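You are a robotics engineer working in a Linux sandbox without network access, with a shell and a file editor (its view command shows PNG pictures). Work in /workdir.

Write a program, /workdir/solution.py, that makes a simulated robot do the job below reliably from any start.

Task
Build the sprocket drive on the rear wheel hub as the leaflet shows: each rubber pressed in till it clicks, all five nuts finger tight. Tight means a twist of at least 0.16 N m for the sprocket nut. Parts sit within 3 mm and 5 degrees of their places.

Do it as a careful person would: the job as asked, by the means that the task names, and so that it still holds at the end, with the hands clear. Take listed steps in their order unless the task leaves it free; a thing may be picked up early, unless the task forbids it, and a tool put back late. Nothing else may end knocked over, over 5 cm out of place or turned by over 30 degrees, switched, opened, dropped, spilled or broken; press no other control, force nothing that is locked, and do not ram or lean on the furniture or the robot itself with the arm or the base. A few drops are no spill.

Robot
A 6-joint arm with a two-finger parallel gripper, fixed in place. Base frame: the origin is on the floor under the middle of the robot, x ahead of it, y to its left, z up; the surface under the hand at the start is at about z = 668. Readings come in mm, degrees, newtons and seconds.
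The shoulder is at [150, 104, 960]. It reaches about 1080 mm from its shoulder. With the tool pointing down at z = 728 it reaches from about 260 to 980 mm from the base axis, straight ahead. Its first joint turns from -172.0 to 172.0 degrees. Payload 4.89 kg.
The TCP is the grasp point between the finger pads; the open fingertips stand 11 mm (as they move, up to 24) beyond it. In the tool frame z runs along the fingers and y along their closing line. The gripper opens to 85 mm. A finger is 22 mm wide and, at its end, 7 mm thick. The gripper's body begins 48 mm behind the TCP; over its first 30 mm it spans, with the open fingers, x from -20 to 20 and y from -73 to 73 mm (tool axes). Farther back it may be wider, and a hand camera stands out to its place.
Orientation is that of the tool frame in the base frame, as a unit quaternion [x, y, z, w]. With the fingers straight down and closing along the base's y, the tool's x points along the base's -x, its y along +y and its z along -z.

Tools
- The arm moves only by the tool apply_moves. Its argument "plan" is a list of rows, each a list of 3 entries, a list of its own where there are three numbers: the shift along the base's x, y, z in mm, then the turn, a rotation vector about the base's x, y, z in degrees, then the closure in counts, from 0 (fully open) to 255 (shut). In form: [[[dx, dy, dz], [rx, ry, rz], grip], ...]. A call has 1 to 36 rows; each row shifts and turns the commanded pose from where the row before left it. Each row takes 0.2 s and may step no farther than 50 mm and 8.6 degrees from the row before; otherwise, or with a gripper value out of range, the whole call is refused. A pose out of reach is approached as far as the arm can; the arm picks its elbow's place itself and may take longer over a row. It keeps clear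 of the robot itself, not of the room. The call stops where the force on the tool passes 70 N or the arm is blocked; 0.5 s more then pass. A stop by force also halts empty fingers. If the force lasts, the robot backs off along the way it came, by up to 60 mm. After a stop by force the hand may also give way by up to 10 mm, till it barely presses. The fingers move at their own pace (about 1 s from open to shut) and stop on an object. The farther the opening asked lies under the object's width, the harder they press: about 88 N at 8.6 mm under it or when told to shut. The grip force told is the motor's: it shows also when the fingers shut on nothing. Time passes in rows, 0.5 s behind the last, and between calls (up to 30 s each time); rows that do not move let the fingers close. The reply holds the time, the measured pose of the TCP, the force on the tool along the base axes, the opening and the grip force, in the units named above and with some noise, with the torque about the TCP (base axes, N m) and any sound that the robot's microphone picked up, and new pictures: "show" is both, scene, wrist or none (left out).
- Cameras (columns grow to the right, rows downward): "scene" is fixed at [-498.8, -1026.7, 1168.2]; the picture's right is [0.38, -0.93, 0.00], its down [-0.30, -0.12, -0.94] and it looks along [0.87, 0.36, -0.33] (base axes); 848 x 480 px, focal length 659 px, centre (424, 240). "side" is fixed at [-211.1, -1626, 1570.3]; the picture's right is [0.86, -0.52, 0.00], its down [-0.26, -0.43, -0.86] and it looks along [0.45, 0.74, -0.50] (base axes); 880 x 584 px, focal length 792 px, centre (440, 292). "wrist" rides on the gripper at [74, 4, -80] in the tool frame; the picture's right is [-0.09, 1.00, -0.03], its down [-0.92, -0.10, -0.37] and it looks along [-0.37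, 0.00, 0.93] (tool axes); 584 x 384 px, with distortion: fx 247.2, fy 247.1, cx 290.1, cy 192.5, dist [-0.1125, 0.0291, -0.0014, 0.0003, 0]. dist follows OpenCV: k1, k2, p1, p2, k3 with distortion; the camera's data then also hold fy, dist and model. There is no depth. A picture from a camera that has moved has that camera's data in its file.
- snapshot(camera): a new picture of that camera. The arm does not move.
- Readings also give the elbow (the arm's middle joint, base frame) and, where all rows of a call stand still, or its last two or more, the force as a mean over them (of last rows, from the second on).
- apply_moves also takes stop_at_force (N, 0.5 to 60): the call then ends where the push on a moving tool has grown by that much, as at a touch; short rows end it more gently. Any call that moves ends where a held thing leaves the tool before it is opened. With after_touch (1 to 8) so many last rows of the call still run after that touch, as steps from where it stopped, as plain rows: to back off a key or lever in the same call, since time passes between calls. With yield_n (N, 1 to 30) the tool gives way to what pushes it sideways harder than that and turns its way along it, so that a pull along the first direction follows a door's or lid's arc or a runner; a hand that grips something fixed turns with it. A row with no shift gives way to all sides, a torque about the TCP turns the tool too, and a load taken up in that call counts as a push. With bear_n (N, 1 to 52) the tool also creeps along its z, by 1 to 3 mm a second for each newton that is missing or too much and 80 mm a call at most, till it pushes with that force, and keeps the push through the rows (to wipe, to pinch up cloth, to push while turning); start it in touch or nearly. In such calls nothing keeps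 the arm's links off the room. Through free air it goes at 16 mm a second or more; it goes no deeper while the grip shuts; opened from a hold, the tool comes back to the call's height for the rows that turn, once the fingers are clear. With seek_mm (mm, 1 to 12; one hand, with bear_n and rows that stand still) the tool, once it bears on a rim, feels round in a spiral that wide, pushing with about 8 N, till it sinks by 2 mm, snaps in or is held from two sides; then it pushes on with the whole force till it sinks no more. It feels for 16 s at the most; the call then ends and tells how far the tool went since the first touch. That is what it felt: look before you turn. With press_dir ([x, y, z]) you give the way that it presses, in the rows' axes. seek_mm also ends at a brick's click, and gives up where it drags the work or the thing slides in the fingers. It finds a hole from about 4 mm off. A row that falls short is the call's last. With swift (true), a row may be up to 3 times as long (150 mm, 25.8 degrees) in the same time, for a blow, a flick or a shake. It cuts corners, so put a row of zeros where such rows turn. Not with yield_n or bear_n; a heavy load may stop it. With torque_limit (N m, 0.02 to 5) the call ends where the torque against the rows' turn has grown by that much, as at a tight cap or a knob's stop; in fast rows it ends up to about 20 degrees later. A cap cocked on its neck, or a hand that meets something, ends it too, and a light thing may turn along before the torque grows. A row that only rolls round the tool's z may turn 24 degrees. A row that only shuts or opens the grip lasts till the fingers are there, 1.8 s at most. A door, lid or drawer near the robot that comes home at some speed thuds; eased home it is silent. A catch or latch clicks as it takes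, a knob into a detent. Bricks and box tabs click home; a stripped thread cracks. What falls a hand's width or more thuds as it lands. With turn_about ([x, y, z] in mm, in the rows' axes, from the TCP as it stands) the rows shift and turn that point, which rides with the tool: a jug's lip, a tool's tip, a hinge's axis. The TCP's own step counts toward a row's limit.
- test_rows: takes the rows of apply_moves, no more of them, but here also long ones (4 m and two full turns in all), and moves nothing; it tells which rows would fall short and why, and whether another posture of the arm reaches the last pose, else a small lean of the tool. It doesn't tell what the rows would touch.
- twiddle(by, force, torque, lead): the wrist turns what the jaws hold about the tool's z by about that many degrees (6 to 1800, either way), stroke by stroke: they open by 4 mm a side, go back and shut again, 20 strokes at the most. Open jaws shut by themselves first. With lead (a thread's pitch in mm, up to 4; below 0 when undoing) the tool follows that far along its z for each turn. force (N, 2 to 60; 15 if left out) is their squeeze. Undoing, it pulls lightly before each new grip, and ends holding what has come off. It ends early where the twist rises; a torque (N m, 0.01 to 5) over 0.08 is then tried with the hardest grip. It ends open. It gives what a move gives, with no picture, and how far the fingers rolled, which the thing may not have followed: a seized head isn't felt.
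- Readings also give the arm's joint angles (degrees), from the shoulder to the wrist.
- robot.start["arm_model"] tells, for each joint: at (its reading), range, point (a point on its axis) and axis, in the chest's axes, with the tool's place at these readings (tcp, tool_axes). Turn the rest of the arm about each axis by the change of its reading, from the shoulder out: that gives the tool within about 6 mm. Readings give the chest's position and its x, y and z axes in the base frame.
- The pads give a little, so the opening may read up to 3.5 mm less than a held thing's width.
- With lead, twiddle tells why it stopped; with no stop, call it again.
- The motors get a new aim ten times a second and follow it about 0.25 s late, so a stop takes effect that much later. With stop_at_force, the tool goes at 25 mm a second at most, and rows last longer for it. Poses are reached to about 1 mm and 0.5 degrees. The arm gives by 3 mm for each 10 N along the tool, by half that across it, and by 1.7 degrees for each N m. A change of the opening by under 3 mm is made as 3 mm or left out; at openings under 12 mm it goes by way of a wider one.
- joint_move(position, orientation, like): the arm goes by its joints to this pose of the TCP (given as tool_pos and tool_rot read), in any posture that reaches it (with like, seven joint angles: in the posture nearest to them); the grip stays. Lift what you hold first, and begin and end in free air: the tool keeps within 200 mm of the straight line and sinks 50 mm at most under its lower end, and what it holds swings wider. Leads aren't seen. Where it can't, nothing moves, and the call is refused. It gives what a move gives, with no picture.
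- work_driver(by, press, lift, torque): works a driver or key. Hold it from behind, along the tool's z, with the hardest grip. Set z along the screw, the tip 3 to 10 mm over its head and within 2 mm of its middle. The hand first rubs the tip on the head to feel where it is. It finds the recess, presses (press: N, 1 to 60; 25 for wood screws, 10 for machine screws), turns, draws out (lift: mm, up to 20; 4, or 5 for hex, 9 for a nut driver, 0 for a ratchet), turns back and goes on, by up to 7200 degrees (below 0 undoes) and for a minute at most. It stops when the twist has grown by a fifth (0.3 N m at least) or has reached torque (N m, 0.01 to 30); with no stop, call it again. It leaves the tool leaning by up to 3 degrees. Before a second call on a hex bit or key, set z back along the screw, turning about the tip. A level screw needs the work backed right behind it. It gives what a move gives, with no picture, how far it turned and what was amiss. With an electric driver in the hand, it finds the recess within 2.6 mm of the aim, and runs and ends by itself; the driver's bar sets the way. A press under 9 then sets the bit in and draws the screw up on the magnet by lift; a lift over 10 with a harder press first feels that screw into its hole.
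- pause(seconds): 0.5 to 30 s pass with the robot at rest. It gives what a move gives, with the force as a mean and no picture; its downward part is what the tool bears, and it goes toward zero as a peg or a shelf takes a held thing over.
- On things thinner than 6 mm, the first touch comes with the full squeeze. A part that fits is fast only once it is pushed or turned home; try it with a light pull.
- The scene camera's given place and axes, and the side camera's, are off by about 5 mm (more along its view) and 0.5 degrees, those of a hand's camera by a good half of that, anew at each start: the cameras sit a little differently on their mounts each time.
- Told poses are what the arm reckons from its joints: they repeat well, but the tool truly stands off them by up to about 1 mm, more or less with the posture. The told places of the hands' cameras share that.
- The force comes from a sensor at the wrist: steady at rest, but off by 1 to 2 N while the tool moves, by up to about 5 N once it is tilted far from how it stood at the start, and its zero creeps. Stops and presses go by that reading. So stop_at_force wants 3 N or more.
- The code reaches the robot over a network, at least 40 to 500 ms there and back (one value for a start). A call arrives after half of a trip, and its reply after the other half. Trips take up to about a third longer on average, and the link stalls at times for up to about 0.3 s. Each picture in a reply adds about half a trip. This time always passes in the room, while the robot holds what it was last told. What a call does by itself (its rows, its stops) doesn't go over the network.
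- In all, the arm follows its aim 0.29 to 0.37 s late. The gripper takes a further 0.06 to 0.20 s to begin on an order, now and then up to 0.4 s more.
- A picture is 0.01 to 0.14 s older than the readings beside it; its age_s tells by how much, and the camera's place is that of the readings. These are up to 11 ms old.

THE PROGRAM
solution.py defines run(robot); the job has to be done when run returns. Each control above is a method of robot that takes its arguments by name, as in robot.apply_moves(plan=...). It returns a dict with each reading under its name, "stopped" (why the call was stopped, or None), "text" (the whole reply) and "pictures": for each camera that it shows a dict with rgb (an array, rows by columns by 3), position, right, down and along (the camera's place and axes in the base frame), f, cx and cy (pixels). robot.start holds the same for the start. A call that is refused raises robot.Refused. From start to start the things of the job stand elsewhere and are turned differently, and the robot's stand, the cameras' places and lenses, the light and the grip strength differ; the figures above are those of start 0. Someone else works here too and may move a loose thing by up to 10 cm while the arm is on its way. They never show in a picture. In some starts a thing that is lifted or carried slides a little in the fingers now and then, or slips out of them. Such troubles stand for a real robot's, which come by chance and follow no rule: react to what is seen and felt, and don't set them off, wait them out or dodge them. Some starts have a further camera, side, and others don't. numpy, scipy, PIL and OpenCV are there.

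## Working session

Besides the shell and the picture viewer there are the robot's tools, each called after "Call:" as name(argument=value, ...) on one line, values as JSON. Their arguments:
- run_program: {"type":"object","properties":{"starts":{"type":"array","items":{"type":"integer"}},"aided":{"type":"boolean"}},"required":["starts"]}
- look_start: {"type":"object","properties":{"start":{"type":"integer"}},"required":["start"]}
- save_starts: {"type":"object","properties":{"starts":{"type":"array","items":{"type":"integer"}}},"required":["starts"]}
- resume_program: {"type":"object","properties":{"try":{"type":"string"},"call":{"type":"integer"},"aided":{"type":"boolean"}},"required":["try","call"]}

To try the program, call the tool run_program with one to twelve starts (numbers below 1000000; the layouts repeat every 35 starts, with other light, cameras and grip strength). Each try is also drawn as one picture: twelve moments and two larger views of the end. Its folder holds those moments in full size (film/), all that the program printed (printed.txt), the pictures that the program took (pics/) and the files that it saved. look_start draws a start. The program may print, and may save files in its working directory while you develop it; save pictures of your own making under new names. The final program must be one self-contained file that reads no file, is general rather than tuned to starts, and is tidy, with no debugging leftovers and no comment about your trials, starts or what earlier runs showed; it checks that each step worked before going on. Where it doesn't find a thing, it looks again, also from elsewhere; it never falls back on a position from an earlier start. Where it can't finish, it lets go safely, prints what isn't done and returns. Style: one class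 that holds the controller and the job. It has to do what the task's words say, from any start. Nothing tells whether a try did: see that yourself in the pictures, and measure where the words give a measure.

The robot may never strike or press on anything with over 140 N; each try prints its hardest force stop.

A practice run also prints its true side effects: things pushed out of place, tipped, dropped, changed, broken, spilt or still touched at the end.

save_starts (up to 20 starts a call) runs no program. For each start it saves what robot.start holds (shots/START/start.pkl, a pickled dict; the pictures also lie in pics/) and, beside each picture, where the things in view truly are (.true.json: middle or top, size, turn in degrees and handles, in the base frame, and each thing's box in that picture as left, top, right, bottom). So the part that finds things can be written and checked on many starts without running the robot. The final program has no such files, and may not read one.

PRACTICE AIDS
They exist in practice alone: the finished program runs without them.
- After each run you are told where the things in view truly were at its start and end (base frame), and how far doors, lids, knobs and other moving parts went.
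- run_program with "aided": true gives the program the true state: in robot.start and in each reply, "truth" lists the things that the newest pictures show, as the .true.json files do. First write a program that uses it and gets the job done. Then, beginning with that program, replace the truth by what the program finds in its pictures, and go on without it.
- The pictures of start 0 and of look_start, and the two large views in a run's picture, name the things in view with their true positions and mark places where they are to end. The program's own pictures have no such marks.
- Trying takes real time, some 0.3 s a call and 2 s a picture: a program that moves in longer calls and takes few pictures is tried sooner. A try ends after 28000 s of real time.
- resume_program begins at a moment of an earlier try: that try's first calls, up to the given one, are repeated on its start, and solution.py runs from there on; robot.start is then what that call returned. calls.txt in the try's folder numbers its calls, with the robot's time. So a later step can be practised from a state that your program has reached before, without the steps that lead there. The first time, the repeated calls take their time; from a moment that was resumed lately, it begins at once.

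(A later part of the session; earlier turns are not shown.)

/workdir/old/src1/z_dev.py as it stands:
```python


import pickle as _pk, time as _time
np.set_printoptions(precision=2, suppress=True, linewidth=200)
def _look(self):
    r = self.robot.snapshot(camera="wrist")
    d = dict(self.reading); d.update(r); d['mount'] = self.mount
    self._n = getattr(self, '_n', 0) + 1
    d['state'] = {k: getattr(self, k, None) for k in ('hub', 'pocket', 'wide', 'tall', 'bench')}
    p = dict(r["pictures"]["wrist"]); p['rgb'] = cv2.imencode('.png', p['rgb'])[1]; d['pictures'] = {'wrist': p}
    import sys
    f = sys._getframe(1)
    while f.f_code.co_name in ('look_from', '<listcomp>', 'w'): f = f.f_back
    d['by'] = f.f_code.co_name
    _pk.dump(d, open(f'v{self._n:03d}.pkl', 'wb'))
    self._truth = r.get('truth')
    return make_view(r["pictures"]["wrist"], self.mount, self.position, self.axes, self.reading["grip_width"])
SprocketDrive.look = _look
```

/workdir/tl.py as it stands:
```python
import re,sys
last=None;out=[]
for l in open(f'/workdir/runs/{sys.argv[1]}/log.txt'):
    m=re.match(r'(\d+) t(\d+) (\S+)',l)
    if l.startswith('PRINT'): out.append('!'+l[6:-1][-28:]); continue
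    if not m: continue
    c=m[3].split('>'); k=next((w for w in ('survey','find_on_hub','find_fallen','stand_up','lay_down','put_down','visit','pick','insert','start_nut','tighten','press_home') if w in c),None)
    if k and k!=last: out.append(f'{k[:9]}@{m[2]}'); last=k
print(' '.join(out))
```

```bash
cd /workdir && cat src/f_find.py src/d_parts.py
```

```text
    # ------------------------------------------------------------ the hub and the bench

    def find_hub(self):
        """Sweeps over the bench at the start's height till the hub is seen from two places."""
        scene = self.robot.start["pictures"]["scene"]
        eye, along = np.array(scene["position"]), np.array(scene["along"])
        level = self.ceiling - 300.0
        aim = eye + along * (level - 100 - eye[2]) / along[2]
        for radius, offset in product((700, 500), (0, -25, 25, -50, 50, -75, 75, -100, 100)):
            angle = np.clip(bearing(aim - ARM.root) + offset, -120, 120)
            view = self.look_from(at_height(ARM.root + radius * heading(angle), self.ceiling))
            score, centre, _, size = spot_hub(view, at_height(self.position, level), 350,
                                              1.035 ** np.arange(-14, 15))
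            if score < 0.45:
                continue
            views, sights = [], []
            for side in (-90, 90):
                place = centre + 70 * heading(bearing(centre - ARM.root) + side)
                view = self.look_from(at_height(place, self.ceiling))
                score, point, pocket, seen = spot_hub(view, centre, 200, size * 1.02 ** np.arange(-3, 4))
                if score > 0.45:
                    views.append(view)
                    sights.append((view.position, point))
            if len(sights) == 2:
                self.hub, self.pocket = crossing(sights), pocket
                self.wide = seen * (view.position[2] - self.hub[2]) / (view.position[2] - level)
                return views
        raise RuntimeError("the hub was not found")

    def measure_hub(self, views):
        """Looks at the hub from all round: its pose and size, and the camera's own error."""
        above = self.hub + 120 * UP
        outward = bearing(self.hub - ARM.root)
        views = views + [self.look_from(above + 70 * heading(outward + side)) for side in (100, -100)]
        views += [self.look_from(above, roll) for roll in (-135, -45, 45, 135)]
        guess = np.r_[self.hub, self.pocket, self.wide, 1.0, self.mount]
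        slack = np.r_[9, 9, 9, 3, 0.05, 1e-4, 3, 3, 1e-4, 0.4, 0.4, 0.4]
        guess, _ = fit(hub_shape, guess, slack, views, (10, 8, 5, 3, 2), calibrate=True)
        guess[5], slack[5] = axle_scale(views, guess[:3], guess[4]), 0.02
        values, support = fit(hub_shape, guess, slack, views, (2, 1.5, 1.5), calibrate=True)
        if support < 0.5:
            raise RuntimeError("the hub could not be measured")
        self.hub, (self.pocket, self.wide, self.tall), self.mount = values[:3], values[3:6], values[6:]
        self.white = tint(colour_at(views, circle(self.hub, 60 * self.wide)[:, :3]))

    def touch(self, point, doubt):
        """Feels with the shut fingers for the surface near this point; gives its height."""
        self.opening = 0.0
        self.travel(facing(point + UP * (tip_length(0.0) + doubt + 10)))
        self.grip(0.0)
        if not self.feel(2 * doubt + 10, 4.0):
            raise RuntimeError("no surface was felt where the pictures show one")
        return self.position[2] - tip_length(0.0)

    def measure_workplace(self):
        """Finds the hub by sight, and the heights of its axle and of the bench by touch."""
        self.measure_hub(self.find_hub())
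        self.axle = self.hub + UP * AXLE.height * self.tall
        error = self.touch(self.axle, 15.0) - self.axle[2]
        self.hub, self.axle = self.hub + error * UP, self.axle + error * UP
        self.mount[2] -= error
        self.bench = self.hub[2] - HUB.face * self.tall
        self.grid = level_grid(at_height(self.hub, self.bench), 760.0, CELL)
        self.bare, self.was_bare = np.zeros((2, *self.grid.shape[:2]), bool)
        self.towers = np.zeros(self.grid.shape[:2], np.float32)
        self.built = [(self.hub, HUB.flange * self.wide), (self.axle, AXLE.radius * self.wide)]
        self.draw_relief()
        self.survey()
        self.bench = self.touch(self.free_spot(20.0, self.hub), 5.0)

    def survey(self, shift=0.0):
        """Looks over the whole bench and round the hub, maps it and notes where parts seem to lie."""
        self.opening = OPEN
        reach, outward = apart(self.hub, ARM.root), bearing(self.hub - ARM.root) + shift
        arcs = {340: range(-40, 31, 35), 580: range(44, -45, -22), 840: range(-30, 31, 12)}
        views = [self.look_from(at_height(ARM.root + radius * heading(outward + angle), self.bench + 375))
                 for radius, angles in arcs.items() for angle in angles]
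        before_hub = (abs(apart(self.grid, self.hub) - 200) < 70) & (apart(self.grid, ARM.root) < reach)
        self.bench_tint = tint(colour_at(views, self.grid[before_hub][::7]))
        views += [self.look_inward(self.hub + 60 * heading(side) + 130 * UP, side)
                  for side in outward + np.array([35, 125, 215, 305])]
        self.map_bench(views, self.hub, np.inf)
        self.towers[:] = 0
        self.hints = {kind: self.sightings(kind, views, 320) for kind in LARGE}
        self.loose = {kind: places[0] for kind, places in self.hints.items() if places}
        known = apart(self.grid, self.hub) < 1.5 * HUB.flange * self.wide
        for kind, place in self.loose.items():
            known |= apart(self.grid, place) < PARTS[kind].radius * self.wide + 10
        self.towers = tall_things(self.grid, self.bare, known)
        self.hints.update({kind: self.sightings(kind, views, 320) for kind in PARTS if kind not in LARGE})
        self.draw_relief()

    # ------------------------------------------------------------ finding parts

    def level(self, kind):
        """How high the top of a part lies as it is laid out."""
        size = PARTS[kind]
        return self.bench + (size.height + getattr(size, "rest", 0.0)) * self.tall

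    def coloured(self, kind, views, top):
        size = PARTS[kind]
        radius = size.bore + min(0.6 * (size.radius - size.bore), 6.0)
        colours = [colour_at([view], circle(top, radius * self.wide)[:, :3]) for view in views]
        least_glare = min(colours, key=lambda colour: colour.sum() or np.inf)
        return has_colour(kind, least_glare, self.white)

    def may_lie_at(self, kind, top):
        taken = [(self.hub, HUB.flange)]
        taken += [(place, PARTS[k].radius) for k, place in self.loose.items() if kind not in LARGE]
        taken += [(place, 10.0) for place in self.strangers or [] if kind == "sleeve"]
        return (all(apart(top, centre) > radius * self.wide for centre, radius in taken)
                and self.height_at(self.towers, top[None])[0] < 100)

    def sightings(self, kind, views, half):
        """The places on the bench at which the views seem to show such a part, likeliest first."""
        found = []
        for view in views:
            centre = at_height(view.position - view.tool_axes @ CAMERA, self.level(kind))
            reach = min(half, view.position[2] - centre[2])
            spots = spot_parts(view, kind, centre, reach, self.wide, self.tall)
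            found += [(score, top) for score, top, _ in spots
                      if score > 0.4 and self.may_lie_at(kind, top) and self.coloured(kind, [view], top)]

        def likelihood(top):
            scores = sorted(score for score, other in found if apart(top, other) < 2.5)
            remoteness = max(apart(top, self.hub) - (0 if kind == "sleeve" else 480), 0)
            return scores[-1] + 0.3 * sum(scores[-2:-1]) - 0.002 * remoteness

        places = []
        for top in sorted((top for _, top in found), key=likelihood, reverse=True):
            if all(apart(top, place) > 15 for place in places):
                places.append(top)
        return places

    def look_round(self, place):
        """Two pictures of a place from opposite sides, such that the hub does not hide it."""
        self.opening = OPEN
        if apart(place, self.hub) < 150:
            outward = bearing(place - self.hub)
            return [self.look_inward(place + 140 * UP, outward + side) for side in (-70, 70)]
        first = np.copysign(85.0, self.reading["joint angles"][-1])
        return [self.look_from(place + 140 * UP, roll) for roll in (first, -first)]

    def measure(self, kind, views, top, half, rise=0.01, lean=0.001):
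        """The best fit of an upright part within half of top; rise and lean are its slack."""
        def shape(values):
            outline, solids = part_outline(kind, values, self.wide, self.tall)
            return outline, solids + self.solids

        best = Record(kind=kind, top=top, angle=0.0, lean=np.zeros(2), quality=0.0)
        for view in views:
            spots = spot_parts(view, kind, top, half, self.wide, self.tall)
            for _, spot, angle in [s for s in spots if s[0] > 0.2 and apart(s[1], top) < half][:1]:
                values, _ = fit(shape, np.r_[spot, angle, 0, 0], [2, 2, rise, 5, lean, lean], views)
                outline, solids = shape(values)
                quality = min(agreement(views, ring, solids).mean() for ring in np.split(outline, [36]))
                if quality > best.quality:
                    best.top, best.angle, best.lean = values[:3], values[3], values[4:]
                    best.quality = quality
        return best

    def likeness(self, part, views):
        """How much a fit looks like the part: its colour, clear edges, its sizes, no gear's teeth."""
        if not self.coloured(part.kind, views, part.top):
            return 0.0
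        if part.kind in LARGE:
            return part.quality + 0.05
        radius = PARTS[part.kind].radius * self.wide
        rings = [circle(part.top, radius + gap, count=72) for gap in (2.5, 4.0, 6.0, 8.0)]
        teeth = max((agreement(views, ring, self.solids) < -0.25).mean() for ring in rings)
        support, misfit = proportions(part, views, self.wide, self.tall)
        return (part.quality + support) / 2 - 0.25 * misfit - 1.5 * max(teeth - 0.25, 0.0)

    def recognise(self, kind, views, place, levels=None):
        """The part of this kind that stands near place, if there is one."""
        for level in levels or {self.level(kind), self.bench + PARTS[kind].height * self.tall}:
            part = self.measure(kind, views, at_height(place, level), 8.0 if levels else 20.0, rise=2.0)
            if abs(part.top[2] - level) < 3.5 and self.likeness(part, views) > 0.55:
                part.top[2] = level
                part.inverted = (kind == "rubber"
                                 and not any(shows_bush(view, part.top, self.wide) for view in views))
                return part
        return None

    def find_on_hub(self, kind):
        """A dropped part that stands on what has been built so far, if there is one."""
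        views = [self.look_from(self.axle + 60 * UP, roll) for roll in (-120, 0, 120)]
        levels = {round(top[2] + PARTS[kind].height * self.tall, 1) for top, _ in self.built}
        for level, view in product(levels, views):
            spots = spot_parts(view, kind, at_height(self.hub, level), 70, self.wide, self.tall)
            for score, top, _ in spots:
                if score > 0.4 and all(np.linalg.norm(top - other) > 8 for other, _ in self.built):
                    part = self.recognise(kind, views, top, [level])
                    if part:
                        return part
        return None

    def newcomers(self, kind, near, reach):
        """Places that were bare and now hold something of about this part's size, likeliest first."""
        new = cv2.morphologyEx(np.uint8(self.was_bare & ~self.bare), cv2.MORPH_OPEN, np.ones((3, 3)))
        _, _, stats, cells = cv2.connectedComponentsWithStats(new)
        size = PARTS[kind]
        misfits = abs(np.log(stats[1:, cv2.CC_STAT_AREA] * CELL ** 2 / (2.5 * size.radius * size.height)))
        places = [at_height(self.grid[0, 0, :2] + CELL * cells[1 + k], self.level(kind))
                  for k in np.argsort(misfits) if misfits[k] < 1.3]
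        return [place for place in places if apart(place, near) < reach and self.may_lie_at(kind, place)]

    def find_fallen(self, kind, near):
        """A small part that has come to lie on its side near this place, if there is one."""
        size = PARTS[kind]
        for place in self.newcomers(kind, near, 130.0)[:2]:
            views = [self.look_from(place + 90 * UP, roll) for roll in (-135, -45, 45, 135)]
            self.map_bench(views, place, 60.0)
            for place in self.newcomers(kind, place, 25.0):
                if any(self.recognise(other, views, place) for other in PARTS if other not in LARGE):
                    self.was_bare &= apart(self.grid, place) > 25
                    continue
                middle = at_height(place, self.bench + size.radius * self.wide)
                score, middle, angle = spot_lying(views, kind, middle, self.wide, self.tall)
                colour = colour_at(views, circle(middle, 3.0)[:, :3])
                if score > 0.4 and has_colour(kind, colour, self.white):
                    return Record(kind=kind, top=middle + UP * size.height * self.tall / 2, angle=angle)
        return None

    def visit(self, kind, place):
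        """Looks closely for a part at a place, and notes those that stand round about instead."""
        views = self.look_round(place)
        self.map_bench(views, place, 130.0)
        self.draw_relief()
        part = self.recognise(kind, views, place)
        for other in [] if part else self.sightings(kind, views, 150)[:3]:
            self.hints[kind].insert(0 if self.recognise(kind, views, other) else 10, other)
        if not part:
            over_hub = kind in self.fallen and apart(place, self.hub) < 1.5 * HUB.radius * self.wide
            return self.find_on_hub(kind) if over_hub else None
        if kind in LARGE:
            self.loose[kind] = part.top
        if kind == "sleeve" and self.strangers is None:
            self.strangers = [other for other in self.hints[kind] if apart(other, part.top) > 120]
            self.hints[kind] = []
        return part

    def locate(self, kind):
        """Follows up the hints till it has such a part before it; looks over the bench anew if not."""
        visited = []
        for shift, visits in ((0.0, 7), (7.0, 18), (-7.0, 12)):
            if shift:
                self.survey(shift)
                self.hints[kind][:0] = self.newcomers(kind, self.hub, np.inf)[:4] + [self.hub]
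                self.fallen.setdefault(kind, np.zeros(3))
            if shift < 0:
                visited = []
            while self.hints[kind] and len(visited) < visits:
                place = self.hints[kind].pop(0)
                if all(apart(place, other) > 15 for other in visited):
                    part = self.visit(kind, place)
                    if part:
                        return part
                    visited.append(place)
                    fallen = kind in self.fallen and kind not in LARGE and self.find_fallen(kind, place)
                    if fallen:
                        self.stand_up(fallen)
                        visited = [old for old in visited[:-1] if apart(old, self.hints[kind][0]) > 15]
        raise LookupError(f"no {kind} was found")

# ---------------------------------------------------------------- the bench and the parts in pictures

def tint(rgb):
    """Colour without brightness: the logarithms of red and of blue over green."""
    rgb = np.log(np.asarray(rgb) + 3.0)
    return rgb[..., [0, 2]] - rgb[..., [1]]


def colour_at(views, points):
    """The median colour of those points that are in sight."""
    pixels = [project(view, points) for view in views]
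    colours = np.vstack([sample(v.rgb, p)[sample(v.clear, p) > 0.99] for v, p in zip(views, pixels)])
    return np.median(colours, 0) if len(colours) else np.zeros(3)


def disc(radius):
    """A round brush for the map."""
    return cv2.getStructuringElement(cv2.MORPH_ELLIPSE, (2 * round(radius / CELL) + 1,) * 2)


def bare_bench(view, grid, bench_tint, white):
    """Which cells of a grid on the bench are in sight, and which of them show bare bench."""
    pixels = project(view, grid)
    seen = sample(view.clear, pixels) > 0.99
    rgb = cv2.GaussianBlur(sample(view.rgb, pixels), (0, 0), 0.7)
    slope = np.hypot(*(cv2.Sobel(np.log(rgb.mean(2) + 10), -1, dx, 1 - dx, scale=0.125)
                       for dx in (0, 1)))
    off_colour = np.linalg.norm(tint(cv2.blur(rgb, (3, 3))) - bench_tint, axis=2)
    alike = off_colour < 0.03 + 0.3 * np.linalg.norm(bench_tint - white)
    plain = cv2.medianBlur((seen & alike & (slope < 0.08)).astype(np.uint8), 3)
    plain = cv2.morphologyEx(plain, cv2.MORPH_OPEN, np.ones((3, 3)))
    _, patch, stats, _ = cv2.connectedComponentsWithStats(plain, connectivity=4)
    plain &= (stats[:, cv2.CC_STAT_AREA] > 400)[patch]
    return seen, seen & (cv2.dilate(plain, disc(CELL)) > 0)


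def tall_things(grid, bare, known):
    """A safe guess at the height of the large things on the map that are not among the known ones.

    Seen from the robot, they are taken to rise a little more steeply than a standing leaflet.
    """
    def polar(cells, size, way=0):
        root = tuple((ARM.root - grid[0, 0])[:2] / CELL)
        return cv2.warpPolar(cells.astype(np.float32), size, root, 900, cv2.WARP_FILL_OUTLIERS + way)

    other = (~bare & ~known).astype(np.uint8)
    large = cv2.dilate(cv2.morphologyEx(other, cv2.MORPH_OPEN, disc(32)), disc(16)) & other
    open_bench = cv2.findNonZero(cv2.morphologyEx(bare.astype(np.uint8), cv2.MORPH_OPEN, disc(20)))
    if open_bench is None:
        raise RuntimeError("the bench was not made out")
    bench = cv2.fillConvexPoly(np.zeros_like(other), cv2.convexHull(open_bench), 1)
    rays = polar(large, (900, 2880)) * (polar(bench, (900, 2880)).cumsum(1) > 0)
    passed = rays.cumsum(1)
    depth = passed - np.maximum.accumulate(passed * (rays == 0), 1)
    return np.minimum(2.5 * CELL * polar(depth, bare.shape, cv2.WARP_INVERSE_MAP), 330.0)


def part_outline(kind, values, wide, tall):
    """Outline and solids of a part. values: centre of its top, its angle, its lean about x and y."""
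    size, origin = PARTS[kind], np.zeros(3)
    rings, solids = [circle(origin, size.bore * wide, int(kind != "sprocket"))], []
    if kind == "carrier":
        plate, tips = (UP * (z - size.height) * tall for z in (size.disc, size.studs))
        rings += [circle(p, STUDS.tip * wide, count=20) for p in five(tips, STUDS.pitch * wide, values[3])]
        rings += [circle(plate, size.radius * wide), circle(origin, size.width / 2 * wide)]
        solids = [(*(values[:3] + plate), values[2], size.width / 2 * wide)]
    elif kind == "sprocket":
        holes = five(origin, STUDS.pitch * wide, values[3])
        rings += [circle(p, STUDS.hole * wide, count=20) for p in holes]
    elif kind == "nut":
        rings.append(hexagon(origin, size.radius * wide, values[3]))
    else:
        rings.append(circle(origin, size.radius * wide))
    outline, lean = np.vstack(rings), turn([values[4], values[5], 0.0]).T
    return np.c_[outline[:, :3] @ lean + values[:3], outline[:, 3:6] @ lean, outline[:, 6]], solids


def proportions(part, views, wide, tall):
    """Fits a small part's bore and rim each by itself. Gives the share of them that then lies
    on edges, and by how much they miss the part's sizes. Blur makes a wall look thicker."""
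    def shape(values):
        bore, rim = (part_outline(part.kind, np.r_[values[:4], 0, 0], wide * (1 + more / radius), tall)[0]
                     for more, radius in zip(values[4:], (size.bore, size.radius)))
        return np.vstack([bore[:36], rim[36:]]), []

    size = PARTS[part.kind]
    values, support = fit(shape, np.r_[part.top, part.angle, 0, 0], [2, 2, 2, 5, 2, 2], views)
    return support, np.maximum(abs(values[4:] - (-0.6, 0.25)) - (0.6, 0.5), 0).sum()


def lying_outline(kind, middle, angle, eye, wide, tall):
    """The edges that a small part shows to this eye when it lies with its bore along angle."""
    size, axes = PARTS[kind], np.array([heading(angle + 90), UP, heading(angle)])
    sight, radius = axes @ (eye - middle), size.radius * wide
    end = UP * np.copysign(size.height * tall / 2, sight[2])
    near, far = (hexagon(at, radius, 30.0) if kind == "nut" else circle(at, radius) for at in (end, -end))
    flank = radius * (1.155 * heading(0.0) if kind == "nut" else unit(np.cross(UP, sight)))
    flanks = [np.r_[side + share * end, UP, 0]
              for side in (flank, -flank) for share in np.linspace(-0.8, 0.8, 12)]
    outline = np.vstack([near, circle(end, size.bore * wide), far[far[:, :2] @ sight[:2] > 0], flanks])
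    return np.c_[outline[:, :3] @ axes + middle, outline[:, 3:6] @ axes, outline[:, 6]]


def spot_lying(views, kind, middle, wide, tall):
    """The best (score, middle, angle) of a part that lies on its side about there."""
    shifts = level_grid(np.zeros(3), 12.0, 0.75).reshape(-1, 1, 3)
    best = (-1.0, middle, 0.0)
    for angle in np.arange(0.0, 180.0, 5.0):
        scores = np.zeros(len(shifts))
        for view in views:
            outline = lying_outline(kind, middle, angle, view.position, wide, tall)
            pixels = project(view, outline[:, :3] + shifts)
            scores += along_edges(view.edges, pixels, trace(view, outline, ())[1]).mean(1) / len(views)
        if scores.max() > best[0]:
            best = (scores.max(), middle + shifts[scores.argmax(), 0], angle)
    return best


def shows_bush(view, top, wide):
    """Whether a rubber has the bright rim of its steel bush on top."""
    *bush, rubber = (colour_at([view], circle(top, radius * wide)[:, :3]).mean()
                     for radius in (6.0, 6.4, 6.8, 9.5))
    return max(bush) > 1.25 * rubber


def has_colour(kind, colour, white):
    """Whether a top face's colour suits the kind: red, golden or colourless."""
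    red, blue = tint(colour) - white
    if kind == "spacer":
        return red > 0.6
    if kind in ("sleeve", "sprocket"):
        return red < 0.6 and blue < -0.3
    return red < 0.35 and blue > -0.4


def spot_parts(view, kind, centre, half, wide, tall):
    """Rough (score, top, angle) of upright parts of a kind whose tops lie level with centre."""
    size = PARTS[kind]
    step = (view.position[2] - centre[2]) / view.focal[0]
    step = step if kind in LARGE else min(step, 1.0)
    grid = level_grid(centre, half + size.radius * wide, step)
    field = edge_field(view, grid)

    def rings(radius, below=0.0):
        level = edge_field(view, grid - np.float32(UP * below * tall)) if below else field
        return ring_map(level, radius * wide / step)

    if kind == "sprocket":
        return [best_wheel(grid, rings(size.bore), rings(STUDS.hole), STUDS.pitch * wide)]
    if kind == "carrier":
        body = (rings(size.radius, size.height - size.disc) + rings(size.bore)) / 2
        return [best_wheel(grid, body, rings(STUDS.tip, size.height - size.studs), STUDS.pitch * wide)]
    score = 0.6 * rings(size.bore) + 0.4 * rings(size.radius + 0.4 * (kind == "nut"))
    angles = np.arange(0.0, 60.0, 4.0)
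    sides = np.array([hexagon(np.zeros(3), size.radius * wide / step, a) for a in angles])
    found = []
    for row, col in zip(*peaks(score, int(15 / step), 25)):
        match = along_edges(field, sides[..., :2] + (col, row), sides[..., 3:5])
        found.append((score[row, col], grid[row, col].copy(), angles[match.sum(1).argmax()]))
    return found
```

```bash
cd /workdir && ls runs/022_start143 | head -30; ls runs/022_start143 | grep map; python3 tl.py 022_start143 | tail -30; cat tmp/lib.py; cat vis.py; cat src/z_dev.py
```

```text
calls.txt
film
film.png
log.txt
map027.z
map079.z
map183.z
pics
printed.txt
solution.py
v001.pkl
v002.pkl
v003.pkl
v004.pkl
v005.pkl
v006.pkl
v007.pkl
v008.pkl
v009.pkl
v010.pkl
v011.pkl
v012.pkl
v013.pkl
v014.pkl
v015.pkl
v016.pkl
v017.pkl
v018.pkl
v019.pkl
v020.pkl
map027.z
map079.z
map183.z
survey@60 visit@155 pick@166 insert@182 press_hom@194 visit@218 pick@228 insert@243 press_hom@254 visit@274 pick@285 insert@305 press_hom@316 visit@338 pick@350 insert@368 press_hom@382 visit@403 pick@414 insert@433 press_hom@451 visit@473 survey@558 visit@640 find_fall@655 visit@676 find_fall@687 visit@706 find_fall@717 visit@763 find_fall@774 visit@797 find_on_h@816 find_fall@846 visit@897 find_on_h@915 find_fall@944 visit@969 find_on_h@987 find_fall@1018 visit@1044 find_on_h@1062 find_fall@1092 visit@1114 find_fall@1143 visit@1163 find_fall@1174 survey@1220 visit@1299 find_fall@1344 visit@1394 find_on_h@1412 find_fall@1442 visit@1487 find_fall@1498 visit@1542 find_fall@1553 visit@1571 find_on_h@1600 find_fall@1629 visit@1652 find_fall@1664 visit@1685 find_on_h@1696 find_fall@1726 visit@1773 find_fall@1784 !topped: no rubber was found. !procket, 5 x nut, 1 x spacer
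import glob,os
open('/workdir/tmp/_all.py','w').write(''.join(open(_f).read() for _f in sorted(glob.glob('/workdir/src/[a-w]_*.py'))))
exec(compile(open('/workdir/tmp/_all.py').read(),'/workdir/tmp/_all.py','exec'))
import pickle,time,json,sys
from mont import mont
np.set_printoptions(precision=2, suppress=True, linewidth=200)
def D(path):
    d=pickle.load(open(path,'rb')); p=d['pictures']['wrist']
    if p['rgb'].ndim<3: p['rgb']=cv2.imdecode(p['rgb'],1)
    return d
def V(d,mount=None):
    if isinstance(d,str): d=D(d)
    v=make_view(d['pictures']['wrist'],d['mount'] if mount is None else mount,np.array(d['tool_pos']),Rotation.from_quat(d['tool_rot']).as_matrix(),d['grip_width']); v.d=d
    return v
def RUN(r): return [D(f) for f in sorted(glob.glob(f'/workdir/runs/{r}/v*.pkl'))]
def TRUTH(r): return pickle.load(open(f'/workdir/runs/{r}/truth.pkl','rb'))
def gam(im): return (255*np.clip(im/max(np.percentile(im,99.5),1),0,1)**0.75).astype(np.uint8)
NAMES={'sleeve':'distance sleeve','rubber':'cush rubber','nut':'sprocket nut','spacer':'wheel spacer','carrier':'sprocket carrier','sprocket':'rear sprocket'}

class Fake:
    """kinematic stand-in for the robot"""
    class Refused(Exception): pass
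    def __init__(s,pose):
        s.p=np.array(pose[:3],float); s.R=attitude(*pose[3:]); s.t=0; s.w=85.; s.path=[]; s.start=s.read()
    def read(s):
        yaw=bearing(s.R[:,1])-90; tilt=np.degrees(np.arctan2(s.R[:,2]@heading(yaw),-s.R[2,2])); a=posture(np.r_[s.p,yaw,tilt])
        if a.stretch>815 or abs(a.roll)>174: print('OUT',a.stretch,a.roll)
        s.path.append(np.r_[s.p,yaw,tilt])
        return {'tool_pos':s.p.copy(),'tool_rot':Rotation.from_matrix(s.R).as_quat(),'joint angles':[a.swing,0,0,0,0,0,a.roll],'stopped':None,'finger_force':50,'grip_width':s.w,'clock':s.t}
    def apply_moves(s,plan,**k):
        for d,r,g in plan:
            assert np.linalg.norm(d)<=50 and np.linalg.norm(r)<=8.6,(d,r)
            s.p+=d; s.R=turn(r)@s.R; s.t+=.2; s.w=np.interp(g,COUNTS[::-1],WIDTHS[::-1]); o=s.read()
        s.t+=.7
        return o
import zlib
def JOB(r,name='map0'):
    m=pickle.loads(zlib.decompress(open(f'/workdir/runs/{r}/{name}.z','rb').read()))
    J=SprocketDrive(Fake(facing(at_height(m['hub']*.8,m['ceiling'])))); vars(J).update(m)
    J.grid=level_grid(m['origin'],760.,CELL); J.was_bare=J.bare.copy(); J.built=[(J.hub,HUB.flange*J.wide),(J.axle,AXLE.radius*J.wide)]; J.draw_relief(); return J
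R11=[f'011_start{s}' for s in (0,7,20,34,11,24,28,31)]
def PAIRS(r):
    ds=[d for d in RUN(r) if d['by']=='look_round']; return [(ds[i]['note'],[V(ds[i]),V(ds[i+1])]) for i in range(0,len(ds)-1,2)]
import re,sys,numpy as np
t=0;a,b=int(sys.argv[2]),int(sys.argv[3]);prev='';look=''
for l in open(f'/workdir/runs/{sys.argv[1]}/log.txt'):
    m=re.match(r'(\d+) t(\d+) (\S+) d(\[[^]]*\])',l)
    if m: t=int(m[2]); d=m[4]
    if a<=t<=b:
        if l.startswith('   measure') and prev.startswith('   look') and 'look_round' in prev:
            print(t,prev.split()[1],np.array(d[1:-1].split(),float)[:2].round(),re.sub(r' +',' ',re.sub(r' a\S+ lean\[[^]]*\]','',l[11:-1])))
        if l.startswith('   lying') or l.startswith('   survey'): print(l[:90].rstrip())
    prev=l


import pickle as _pk, time as _time, sys as _sys, zlib as _zl
np.set_printoptions(precision=2, suppress=True, linewidth=200)
_NAMES={'sleeve':'distance sleeve','rubber':'cush rubber','nut':'sprocket nut','spacer':'wheel spacer','carrier':'sprocket carrier','sprocket':'rear sprocket'}
def _log(*a): print(*a, file=open('log.txt', 'a'))
def _state(self): return {k: getattr(self, k, None) for k in ('hub', 'pocket', 'wide', 'tall', 'bench', 'white', 'bench_tint', 'axle', 'built', 'ceiling')}
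def _dump(self, name):
    open(name + '.z', 'wb').write(_zl.compress(_pk.dumps(dict(_state(self), bare=self.bare, towers=self.towers, origin=self.grid[len(self.grid) // 2, len(self.grid) // 2], hints=self.hints, loose=self.loose))))
def _chain():
    f, names = _sys._getframe(2), []
    while f and f.f_code.co_name not in ('build', 'bring', 'attempt', 'run'):
        if f.f_code.co_name[0] not in '<_' and f.f_code.co_name not in ('send', 'look_from'): names.append(f.f_code.co_name)
        f = f.f_back
    return '>'.join(names[::-1])
class _Spy:
    def __init__(s, robot, job): s.r, s.job, s.n = robot, job, 0
    def __getattr__(s, k):
        a = getattr(s.r, k)
        if k in ('start', 'Refused', 'test_rows'): return a
        def _call(**kw):
            r = a(**kw); J = s.job; s.n += 1
            if k == 'snapshot':
                J._n = getattr(J, '_n', 0) + 1
                d = dict(J.reading); d.update(r); d['mount'] = J.mount.copy(); d['state'] = _state(J); d['held'] = J.held and dict(vars(J.held)); d['by'] = _chain()
                d['pictures'] = {c: dict(p, rgb=cv2.imencode('.png', p['rgb'])[1]) for c, p in r['pictures'].items()}
                _pk.dump(d, open(f'v{J._n:03d}.pkl', 'wb')); J._truth = r.get('truth')
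                _log(f'   look v{J._n:03d}', d['by'])
                return r
            skip = ('stopped','text','clock','tool_pos','tool_rot','wrist_force','ft_torque','grip_width','finger_force','joint angles','elbow','chest position','chest axes','truth','pictures',"joints allow a turn about the tool's z of", 'mean force')
            j = r['joint angles']
            _log(f"{s.n} t{r['clock']:.0f} {_chain()} d{np.array(r['tool_pos']) - getattr(J, 'hub', 0)} j{j[-1]} F{r['wrist_force']} T{r['ft_torque']} w{r['grip_width']} f{r['finger_force']}", ('STOP ' + r['stopped'][:90]) if r['stopped'] else '', {k: v for k, v in r.items() if k not in skip and not k.startswith('stop')} or '')
            return r
        return _call
def _wrap(name, after):
    old = getattr(SprocketDrive, name)
    def _w(self, *a, **k):
        out = old(self, *a, **k); after(self, out, *a); return out
    setattr(SprocketDrive, name, _w)
def _init(self, out, robot):
    self.robot = _Spy(robot, self); self._truth = None
    if 'truth' in robot.start: _pk.dump(robot.start['truth'], open('truth.pkl', 'wb'))
def _measured(self, p, kind, *a):
    L = [t for t in self._truth or [] if t['name'] == _NAMES[kind]]; s = ''
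    if L:
        t = min(L, key=lambda t: apart(t['centre'], p.top)); s = f"err{p.top - UP * PARTS[kind].height * self.tall / 2 - t['centre']} yaw{t['yaw']} tilt{t.get('tilt')}"
    _log(f'   measure {kind} q{p.quality:.2f} d{p.top - self.hub} a{p.angle:.1f} lean{p.lean}', s)
_wrap('__init__', _init); _wrap('measure', _measured)
_wrap('survey', lambda self, *a: (_dump(self, f'map{self._n:03d}'), _log('   survey', self.hub, self.wide, self.tall, self.bench, self.mount)))
_wrap('press', lambda self, out, *a: _log(f'   excess {out:.1f} clicked {self.clicked}'))
_print = print
def print(*a, **k):
    _print(*a, **k)
    if not k: _print('PRINT', *a, file=open('log.txt', 'a'))
_lying = spot_lying
def spot_lying(views, kind, *a):
    out = _lying(views, kind, *a); _log('   lying', kind, out); return out
_wrap('likeness', lambda self, out, p, *a: _log(f'   likeness {p.kind} {out:.2f}'))
_wrap('tighten', lambda self, out, nut, *a: _log(f'   tight reckon {nut.top[2] - self.seat("nut", nut.top)[2]:.2f}'))
```

```bash
cd /workdir && cat src/a_head.py src/e_motion.py
```

```text
"""Builds the sprocket drive on the rear wheel hub, in the leaflet's order.

Sleeve, five cush rubbers, carrier, sprocket, five nuts, spacer. All things are
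found with the wrist camera, which is first calibrated on the hub itself.
Lengths are in mm, angles in degrees, forces in N and torques in N m.
A pose of the hand is (x, y, z, yaw, tilt); the tilt is about its closing line.
"""
from itertools import product
from types import SimpleNamespace as Record

import cv2
import numpy as np
from scipy.ndimage import maximum_filter
from scipy.optimize import least_squares
from scipy.spatial.transform import Rotation

# The kit's proportions. Radii scale with its measured width, heights with its measured height.
HUB = Record(face=68.0, radius=64.0, seal=18.65, pocket=13.15, pitch=43.0, flange=73.0)
AXLE = Record(radius=8.0, tip=5.5, height=58.2)
STUDS = Record(pitch=53.0, tip=4.0, hole=5.3, height=36.0, lead=1.5)
# width: between the pads; grip: fingertips over the underside; seat: top over the hub's face.
PARTS = {
    "sleeve": Record(radius=13.5, bore=8.45, height=10.0, width=27.0, grip=1.5, seat=10.0),
    "rubber": Record(radius=12.7, bore=5.6, height=24.0, width=25.0, grip=12.0, seat=8.0),
    "carrier": Record(radius=65.8, bore=8.4, height=51.0, width=39.2, grip=33.0, seat=40.0,
                      pins=20.0, disc=28.0, studs=46.0),
    "sprocket": Record(radius=71.5, bore=38.7, height=7.0, width=33.8, grip=-1.0, seat=24.8,
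                       rest=13.7),
    "nut": Record(radius=8.5, bore=5.2, height=11.0, width=17.0, grip=2.0, seat=36.0),
    "spacer": Record(radius=12.0, bore=8.45, height=14.0, width=24.0, grip=2.0, seat=54.0),
}
LARGE = ("carrier", "sprocket")
TWIST = Record(least=0.19, enough=0.24, aim=0.31)    # for a finger-tight nut

# The robot.
ARM = Record(root=np.array([60.0, 0.0, 960.0]), offset=134.0, wrist=100.0, hand=242.0,
             straight=817.0, longest=808.0, shortest=170.0, roll=168.0)
CAMERA = np.array([74.0, 4.0, -80.0])
OPEN = 85.0
HOVER = 10.0
TIPPING = {-45: 35, -35: 35, 20: -50, 30: -50}    # tilts between which a held part is tipped over
WIDTHS = [0.0, 8.8, 18.4, 35.2, 52.5, 68.5, OPEN]
COUNTS = [255, 230, 200, 150, 100, 50, 0]

# The map of the bench: its cells, and the gaps kept round things with the cost of not keeping them.
CELL = 2.0
GAPS = {2: 400.0, 4: 60.0, 8: 20.0, 16: 5.0}

UP = np.array([0.0, 0.0, 1.0])
STILL = (np.zeros(3), np.zeros(3))


# ---------------------------------------------------------------- geometry

def heading(angle):
    """Level unit vector(s) at this angle from the base's x."""
    a = np.radians(angle)
    return np.stack([np.cos(a), np.sin(a), np.zeros_like(a)], -1)


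def bearing(vector):
    return np.degrees(np.arctan2(vector[1], vector[0]))


def wrap(angle, period=360.0):
    return (angle + period / 2) % period - period / 2


def unit(vectors):
    return vectors / np.maximum(np.linalg.norm(vectors, axis=-1, keepdims=True), 1e-9)


def apart(a, b):
    """Distance as seen from above."""
    return np.linalg.norm(np.asarray(a)[..., :2] - np.asarray(b)[..., :2], axis=-1)


def at_height(point, z):
    return np.array([point[0], point[1], z], float)


def raised(pose, by):
    return np.r_[pose[:3] + by * UP, pose[3:]]


def five(centre, radius, angle):
    """The five places of a bolt circle."""
    return centre + radius * heading(angle + 72.0 * np.arange(5))


def turn(vector):
    return cv2.Rodrigues(np.radians(np.asarray(vector, float)))[0]


def attitude(yaw, tilt=0.0):
    """Tool axes: fingers down and turned by yaw, then their tips swung away from the camera."""
    return turn(yaw * UP) @ turn([0.0, -tilt, 0.0]) @ np.diag([-1.0, 1.0, -1.0])


# ---------------------------------------------------------------- the robot's shape

def posture(pose):
    """The arm at a pose: its stretch, its first and last joint's angle, and its wrist's links."""
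    axes = attitude(*pose[3:])
    wrist = pose[:3] - ARM.hand * axes[:, 2]
    aside = np.degrees(np.arcsin(min(1.0, ARM.offset / apart(wrist, ARM.root))))
    swing = bearing(wrist - ARM.root) - aside
    across = heading(swing + 90.0)
    outward = unit(np.cross(axes[:, 2], across))
    bend = wrist - ARM.wrist * outward
    forearm = bend - ARM.offset * across
    stretch = np.linalg.norm(forearm - ARM.root)
    elbow = (forearm + ARM.root + UP * np.sqrt(max(ARM.straight ** 2 - stretch ** 2, 0.0))) / 2
    return Record(stretch=stretch, swing=swing,
                  roll=np.degrees(np.arctan2(axes[:, 1] @ outward, -axes[:, 0] @ outward)),
                  links=[(wrist, bend - 25 * outward), (bend, forearm - 25 * across), (forearm, elbow)])


def facing(position, roll=0.0):
    """The upright pose at this position that has the last joint at roll."""
    return np.r_[position, posture(np.r_[position, 0.0, 0.0]).swing - roll, 0.0]


def in_reach(pose):
    arm = posture(pose)
    return (ARM.shortest < arm.stretch < ARM.longest
            and abs(arm.roll) < ARM.roll and abs(arm.swing - pose[3]) < 180)


def drawn_in(pose):
    """The pose, shifted towards the robot as far as its reach demands."""
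    pose = np.array(pose, float)
    while posture(pose).stretch > ARM.longest and apart(pose, ARM.root) > 300:
        pose[:3] -= 5.0 * heading(bearing(pose[:3] - ARM.root))
    return pose


def tip_length(opening):
    """How far the fingertips stand beyond the TCP; they swing on an arc."""
    return np.sqrt(57.0 ** 2 - (opening / 2 - 6.5) ** 2) - 33.1


def pinch_pose(low, depth, yaw, tilt, width):
    """The pose that has the fingers' lowest corners level with the point low, and their pads
    centred over it at depth above that."""
    axes, slant = attitude(yaw, tilt), np.radians(max(abs(tilt), 0.01))
    chord = min(depth / np.tan(slant), 22 / np.cos(slant) - depth * np.tan(slant))
    side = np.copysign(1.0, tilt)
    corner = low - side * heading(yaw) * (chord - depth * np.tan(slant)) / 2
    return np.r_[corner - 11 * side * axes[:, 0] - tip_length(width) * axes[:, 2], yaw, tilt]


def hand_blocks(opening):
    """The fingers, their links and the palm, each as the eight corners of a block (tool frame)."""
    def section(z, half_x, y0, y1):
        return [(x, y, z) for x in (-half_x, half_x) for y in (y0, y1)]

    tip, pad = tip_length(opening), opening / 2
    blocks = [section(-48, 20, -40, 40) + section(-78, 30, -40, 40)]
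    for s in (-1, 1):
        blocks.append(section(tip, 11, s * pad, s * (pad + 7))
                      + section(tip - 38, 11, s * pad, s * (pad + 14)))
        blocks.append(section(tip - 38, 17, s * pad, s * (pad + 28))
                      + section(-70, 20, s * 5, s * (64 + 0.22 * pad)))
    return np.array(blocks, float)


def hand_points(opening):
    """Points all over the fingers, the gripper's body and the camera (tool frame)."""
    camera = list(product((45, 102), (-24, 32), (-115, -68)))
    back = list(product((-60, -38), (-12, 12), (-115, -84)))
    shares = [(1 - s, s) for s in np.linspace(0, 1, 4)]
    blend = np.array([np.einsum("i,j,k", *mix).ravel() for mix in product(shares, repeat=3)])
    body = [42 * heading(np.arange(0, 360, 30)) + z * UP for z in range(-78, -290, -20)]
    return np.vstack([blend @ block for block in [*hand_blocks(opening), camera, back]] + body)


def arm_points(pose):
    """Points on the underside of the wrist and the forearm."""
    around = heading(np.arange(0, 360, 60))
    shell = 48 * np.vstack([around, unit(around - UP), -UP])
    lines = np.vstack([np.linspace(a, b, 10) for a, b in posture(pose).links])
    return (lines[:, None] + shell).reshape(-1, 3)


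class SprocketDrive:
    """The controller and the job. A step that goes wrong raises RuntimeError and is tried again."""

    def __init__(self, robot):
        self.robot = robot
        self.reading = robot.start
        self.opening = OPEN
        self.ceiling = self.position[2] + 20.0
        self.mount = np.zeros(6)    # the camera's error on its bracket: shift and turn
        self.relief = []            # for each gap, the heights that the hand has to stay over
        self.airway = None          # the heights to stay over on the way from place to place
        self.loose = {}             # where the large parts lie on the bench
        self.hints = {}             # for each kind, places worth a closer look
        self.built = []             # top and radius of the hub and of each part on it
        self.failed = []            # poses in which a grasp went wrong
        self.missing = {kind: 5 if kind in ("rubber", "nut") else 1 for kind in PARTS}
        self.fallen = {}            # the kinds of which one may lie on its side: the way its top points
        self.strangers = None       # where other kits' rings lie that look like the sleeve
        self.held = None
        self.lost = {}              # for each kind, where one has last slipped out of the fingers
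        self.stuck = None           # a part that has got only part of the way into its place
        self.clicked = False
        self.turned = []            # how far each nut was turned till it was tight

    # ------------------------------------------------------------ the arm

    @property
    def position(self):
        return np.array(self.reading["tool_pos"], float)

    @property
    def axes(self):
        return Rotation.from_quat(self.reading["tool_rot"]).as_matrix()

    @property
    def push(self):
        return self.reading["wrist_force"][2]

    @property
    def twist(self):
        return self.reading["ft_torque"][2]

    @property
    def pose(self):
        """The hand's pose, its yaw counted so that no change of it crosses the last joint's end."""
        axes, joints = self.axes, self.reading["joint angles"]
        rough = joints[0] - joints[-1]
        yaw = rough + wrap(bearing(axes[:, 1]) - 90 - rough)
        tilt = np.degrees(np.arctan2(axes[:, 2] @ heading(yaw), -axes[2, 2]))
        return np.r_[self.position, yaw, tilt]

    def send(self, steps, swift=False, **limits):
        """Runs (shift, turn) steps with the present opening. Tells whether a limit ended them."""
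        grip = int(round(np.interp(self.opening, WIDTHS, COUNTS)))
        rows = [[[float(v) for v in shift], [float(v) for v in spin], grip] for shift, spin in steps]
        for first in range(0, len(rows), 36):
            self.reading = self.robot.apply_moves(plan=rows[first:first + 36], swift=swift, **limits)
            self.clicked |= any(word in str(self.reading.get("heard")) for word in ("snap", "click"))
            stop = self.reading["stopped"] or ""
            if self.held and ("left the tool" in stop or self.reading["finger_force"] < 3):
                kind, top, self.held = self.held.kind, self.position + self.axes @ self.held.top, None
                self.lost[kind], self.fallen[kind] = at_height(top, self.level(kind)), np.zeros(3)
                self.hints[kind].insert(0, self.lost[kind])
                raise RuntimeError(f"the {kind} slipped out of the fingers")
            if stop and not limits:
                raise RuntimeError(stop)
            if stop:
                return True
        return False

    def follow(self, poses, pace=40.0, rate=8.0, **limits):
        """Goes straight from pose to pose, by pace mm and rate degrees a row at most."""
        last, axes, steps = self.pose, self.axes, []
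        for pose in poses:
            change = pose - last
            count = int(max(np.linalg.norm(change[:3]) / pace, np.linalg.norm(change[3:]) / rate)) + 1
            for between in np.linspace(last, pose, count + 1)[1:]:
                axes, before = attitude(*between[3:]), axes
                steps.append((change[:3] / count,
                              Rotation.from_matrix(axes @ before.T).as_rotvec(degrees=True)))
            last = pose
        return self.send(steps + [STILL], swift=rate > 8.0, **limits)

    def settle(self, pose):
        """Goes to a pose nearby as exactly as the arm can."""
        self.follow([pose], pace=15.0)
        for _ in range(3):
            if apart(self.position, pose) < 0.35:
                break
            self.send([(0.5 * (pose[:3] - self.position), np.zeros(3)), STILL])

    def rise(self, by):
        """Raises the hand's aim, whether or not the hand is free to follow."""
        self.send([(UP * by / 3, np.zeros(3))] * 3 + [STILL])

    def feel(self, depth, force, pace=1.0):
        """Goes down by depth (up, if below zero), or till the hand meets this force."""
        count = int(abs(depth) / pace) + 1
        return self.send([(-UP * depth / count, np.zeros(3))] * count + [STILL], stop_at_force=force)

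    def grip(self, opening):
        self.opening = float(np.clip(opening, 0.0, OPEN))
        self.send([STILL, STILL])

    def look(self):
        picture = self.robot.snapshot(camera="wrist")["pictures"]["wrist"]
        return make_view(picture, self.mount, self.position, self.axes, self.reading["grip_width"])

    # ------------------------------------------------------------ keeping clear of things

    def map_bench(self, views, centre, radius):
        """Enters what the views show. Round centre, what two of them see replaces older knowledge."""
        seen, bare = np.sum([bare_bench(v, self.grid, self.bench_tint, self.white) for v in views], 0)
        self.bare = (bare > 0) | (self.bare & ((seen < 2) | (apart(self.grid, centre) > radius)))
        self.was_bare |= self.bare

    def draw_relief(self, without=None):
        """Works out the heights to stay over, leaving out the part that is to be taken."""
        height = np.maximum(self.towers, 26.0 * self.tall) * ~self.bare
        solids = self.built + [(top, PARTS[kind].radius * self.wide) for kind, top in self.loose.items()
                               if not (without and without.kind == kind)]
        if without:
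            height[apart(self.grid, without.top) < 1.12 * PARTS[without.kind].radius * self.wide + 8] = 0
        for top, radius in solids:
            height = np.maximum(height, (top[2] - self.bench) * (apart(self.grid, top) < radius + 1))
        self.relief = [cv2.dilate((height + gap * (height > 0)).astype(np.float32), disc(gap))
                       for gap in GAPS]
        self.airway = np.maximum(self.relief[-1] + 8, np.float32(55.0 * self.tall))

    @property
    def solids(self):
        return [(*top[:2], self.bench, top[2], radius) for top, radius in self.built]

    def height_at(self, layer, points):
        return sample(layer, (points - self.grid[0, 0])[..., :2] / CELL, cv2.INTER_NEAREST)

    def body(self, opening):
        """Points on the hand and on what it holds (tool frame)."""
        return np.vstack([hand_points(opening)] + ([self.held.points] if self.held else []))

    def overlaps(self, pose, body, layers):
        """For each map of heights, by how much the arm would have to rise to stay over it."""
        points = np.vstack([pose[:3] + body @ attitude(*pose[3:]).T, arm_points(pose)])
        return [(self.bench + self.height_at(layer, points) - points[:, 2]).max() for layer in layers]

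    def crowding(self, pose, body):
        """The cost of how near the arm comes to things at this pose."""
        depths = self.overlaps(pose, body, self.relief)
        return sum(cost * (1 + depth / 20) for cost, depth in zip(GAPS.values(), depths) if depth > 0)

    def lifted(self, pose, body):
        """The pose, brought into reach and raised till it is well clear of everything."""
        for _ in range(40):
            pose = drawn_in(pose)
            rise = 0.0 if self.airway is None else self.overlaps(pose, body, [self.airway])[0]
            if rise < 0.1:
                break
            pose = raised(pose, min(rise, 15.0))
        return pose

    def travel(self, goal):
        """Goes up as far as is needed, round the robot's base, and down to the goal."""
        ends = np.array([self.pose, goal])
        body = np.vstack([self.body(self.opening), hand_points(self.reading["grip_width"])])
        count = int(max(apart(*ends) / 36, np.linalg.norm(ends[1, 3:] - ends[0, 3:]) / 7.5)) + 1
        ends[:, :2] = [(apart(end, ARM.root), bearing(end[:3] - ARM.root)) for end in ends]
        way = np.linspace(*ends, 3 * count + 1)
        way[:, :2] = (ARM.root + way[:, :1] * heading(way[:, 1]))[:, :2]
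        for _ in range(2):
            way = np.array([self.lifted(pose, body) for pose in way])
            z = maximum_filter(way[:, 2], 5)
            way[:, 2] = np.minimum(np.maximum.accumulate(z), np.maximum.accumulate(z[::-1])[::-1])
        way = [drawn_in(pose) for pose in way[::3]]
        self.follow([way[0], *way, way[-1], goal])

    def look_from(self, position, roll=0.0):
        """A picture from this place, or from as near to it as the arm can safely be."""
        self.travel(self.lifted(facing(drawn_in(facing(position))[:3], roll), self.body(self.opening)))
        return self.look()

    def look_inward(self, position, side):
        """A picture from this place, with the camera standing out towards the bearing side."""
        return self.look_from(position, np.clip(wrap(facing(position)[3] - side + 180), -160, 160))

    def free_spot(self, radius, near):
        """A place on the bench with room for a thing of this radius and for the hand round it."""
        def room(blocked):
            return cv2.distanceTransform((~blocked).astype(np.uint8), cv2.DIST_L2, 5) * CELL

        lacks = [radius + 45 - room(~self.bare), 130 - room(self.relief[0] > 60 * self.tall),
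                 abs(apart(self.grid, ARM.root) - 600) - 180]
        cost = apart(self.grid, near) + 30 * np.maximum(lacks, 0).sum(0)
        return at_height(self.grid[np.unravel_index(cost.argmin(), cost.shape)], self.bench)
```

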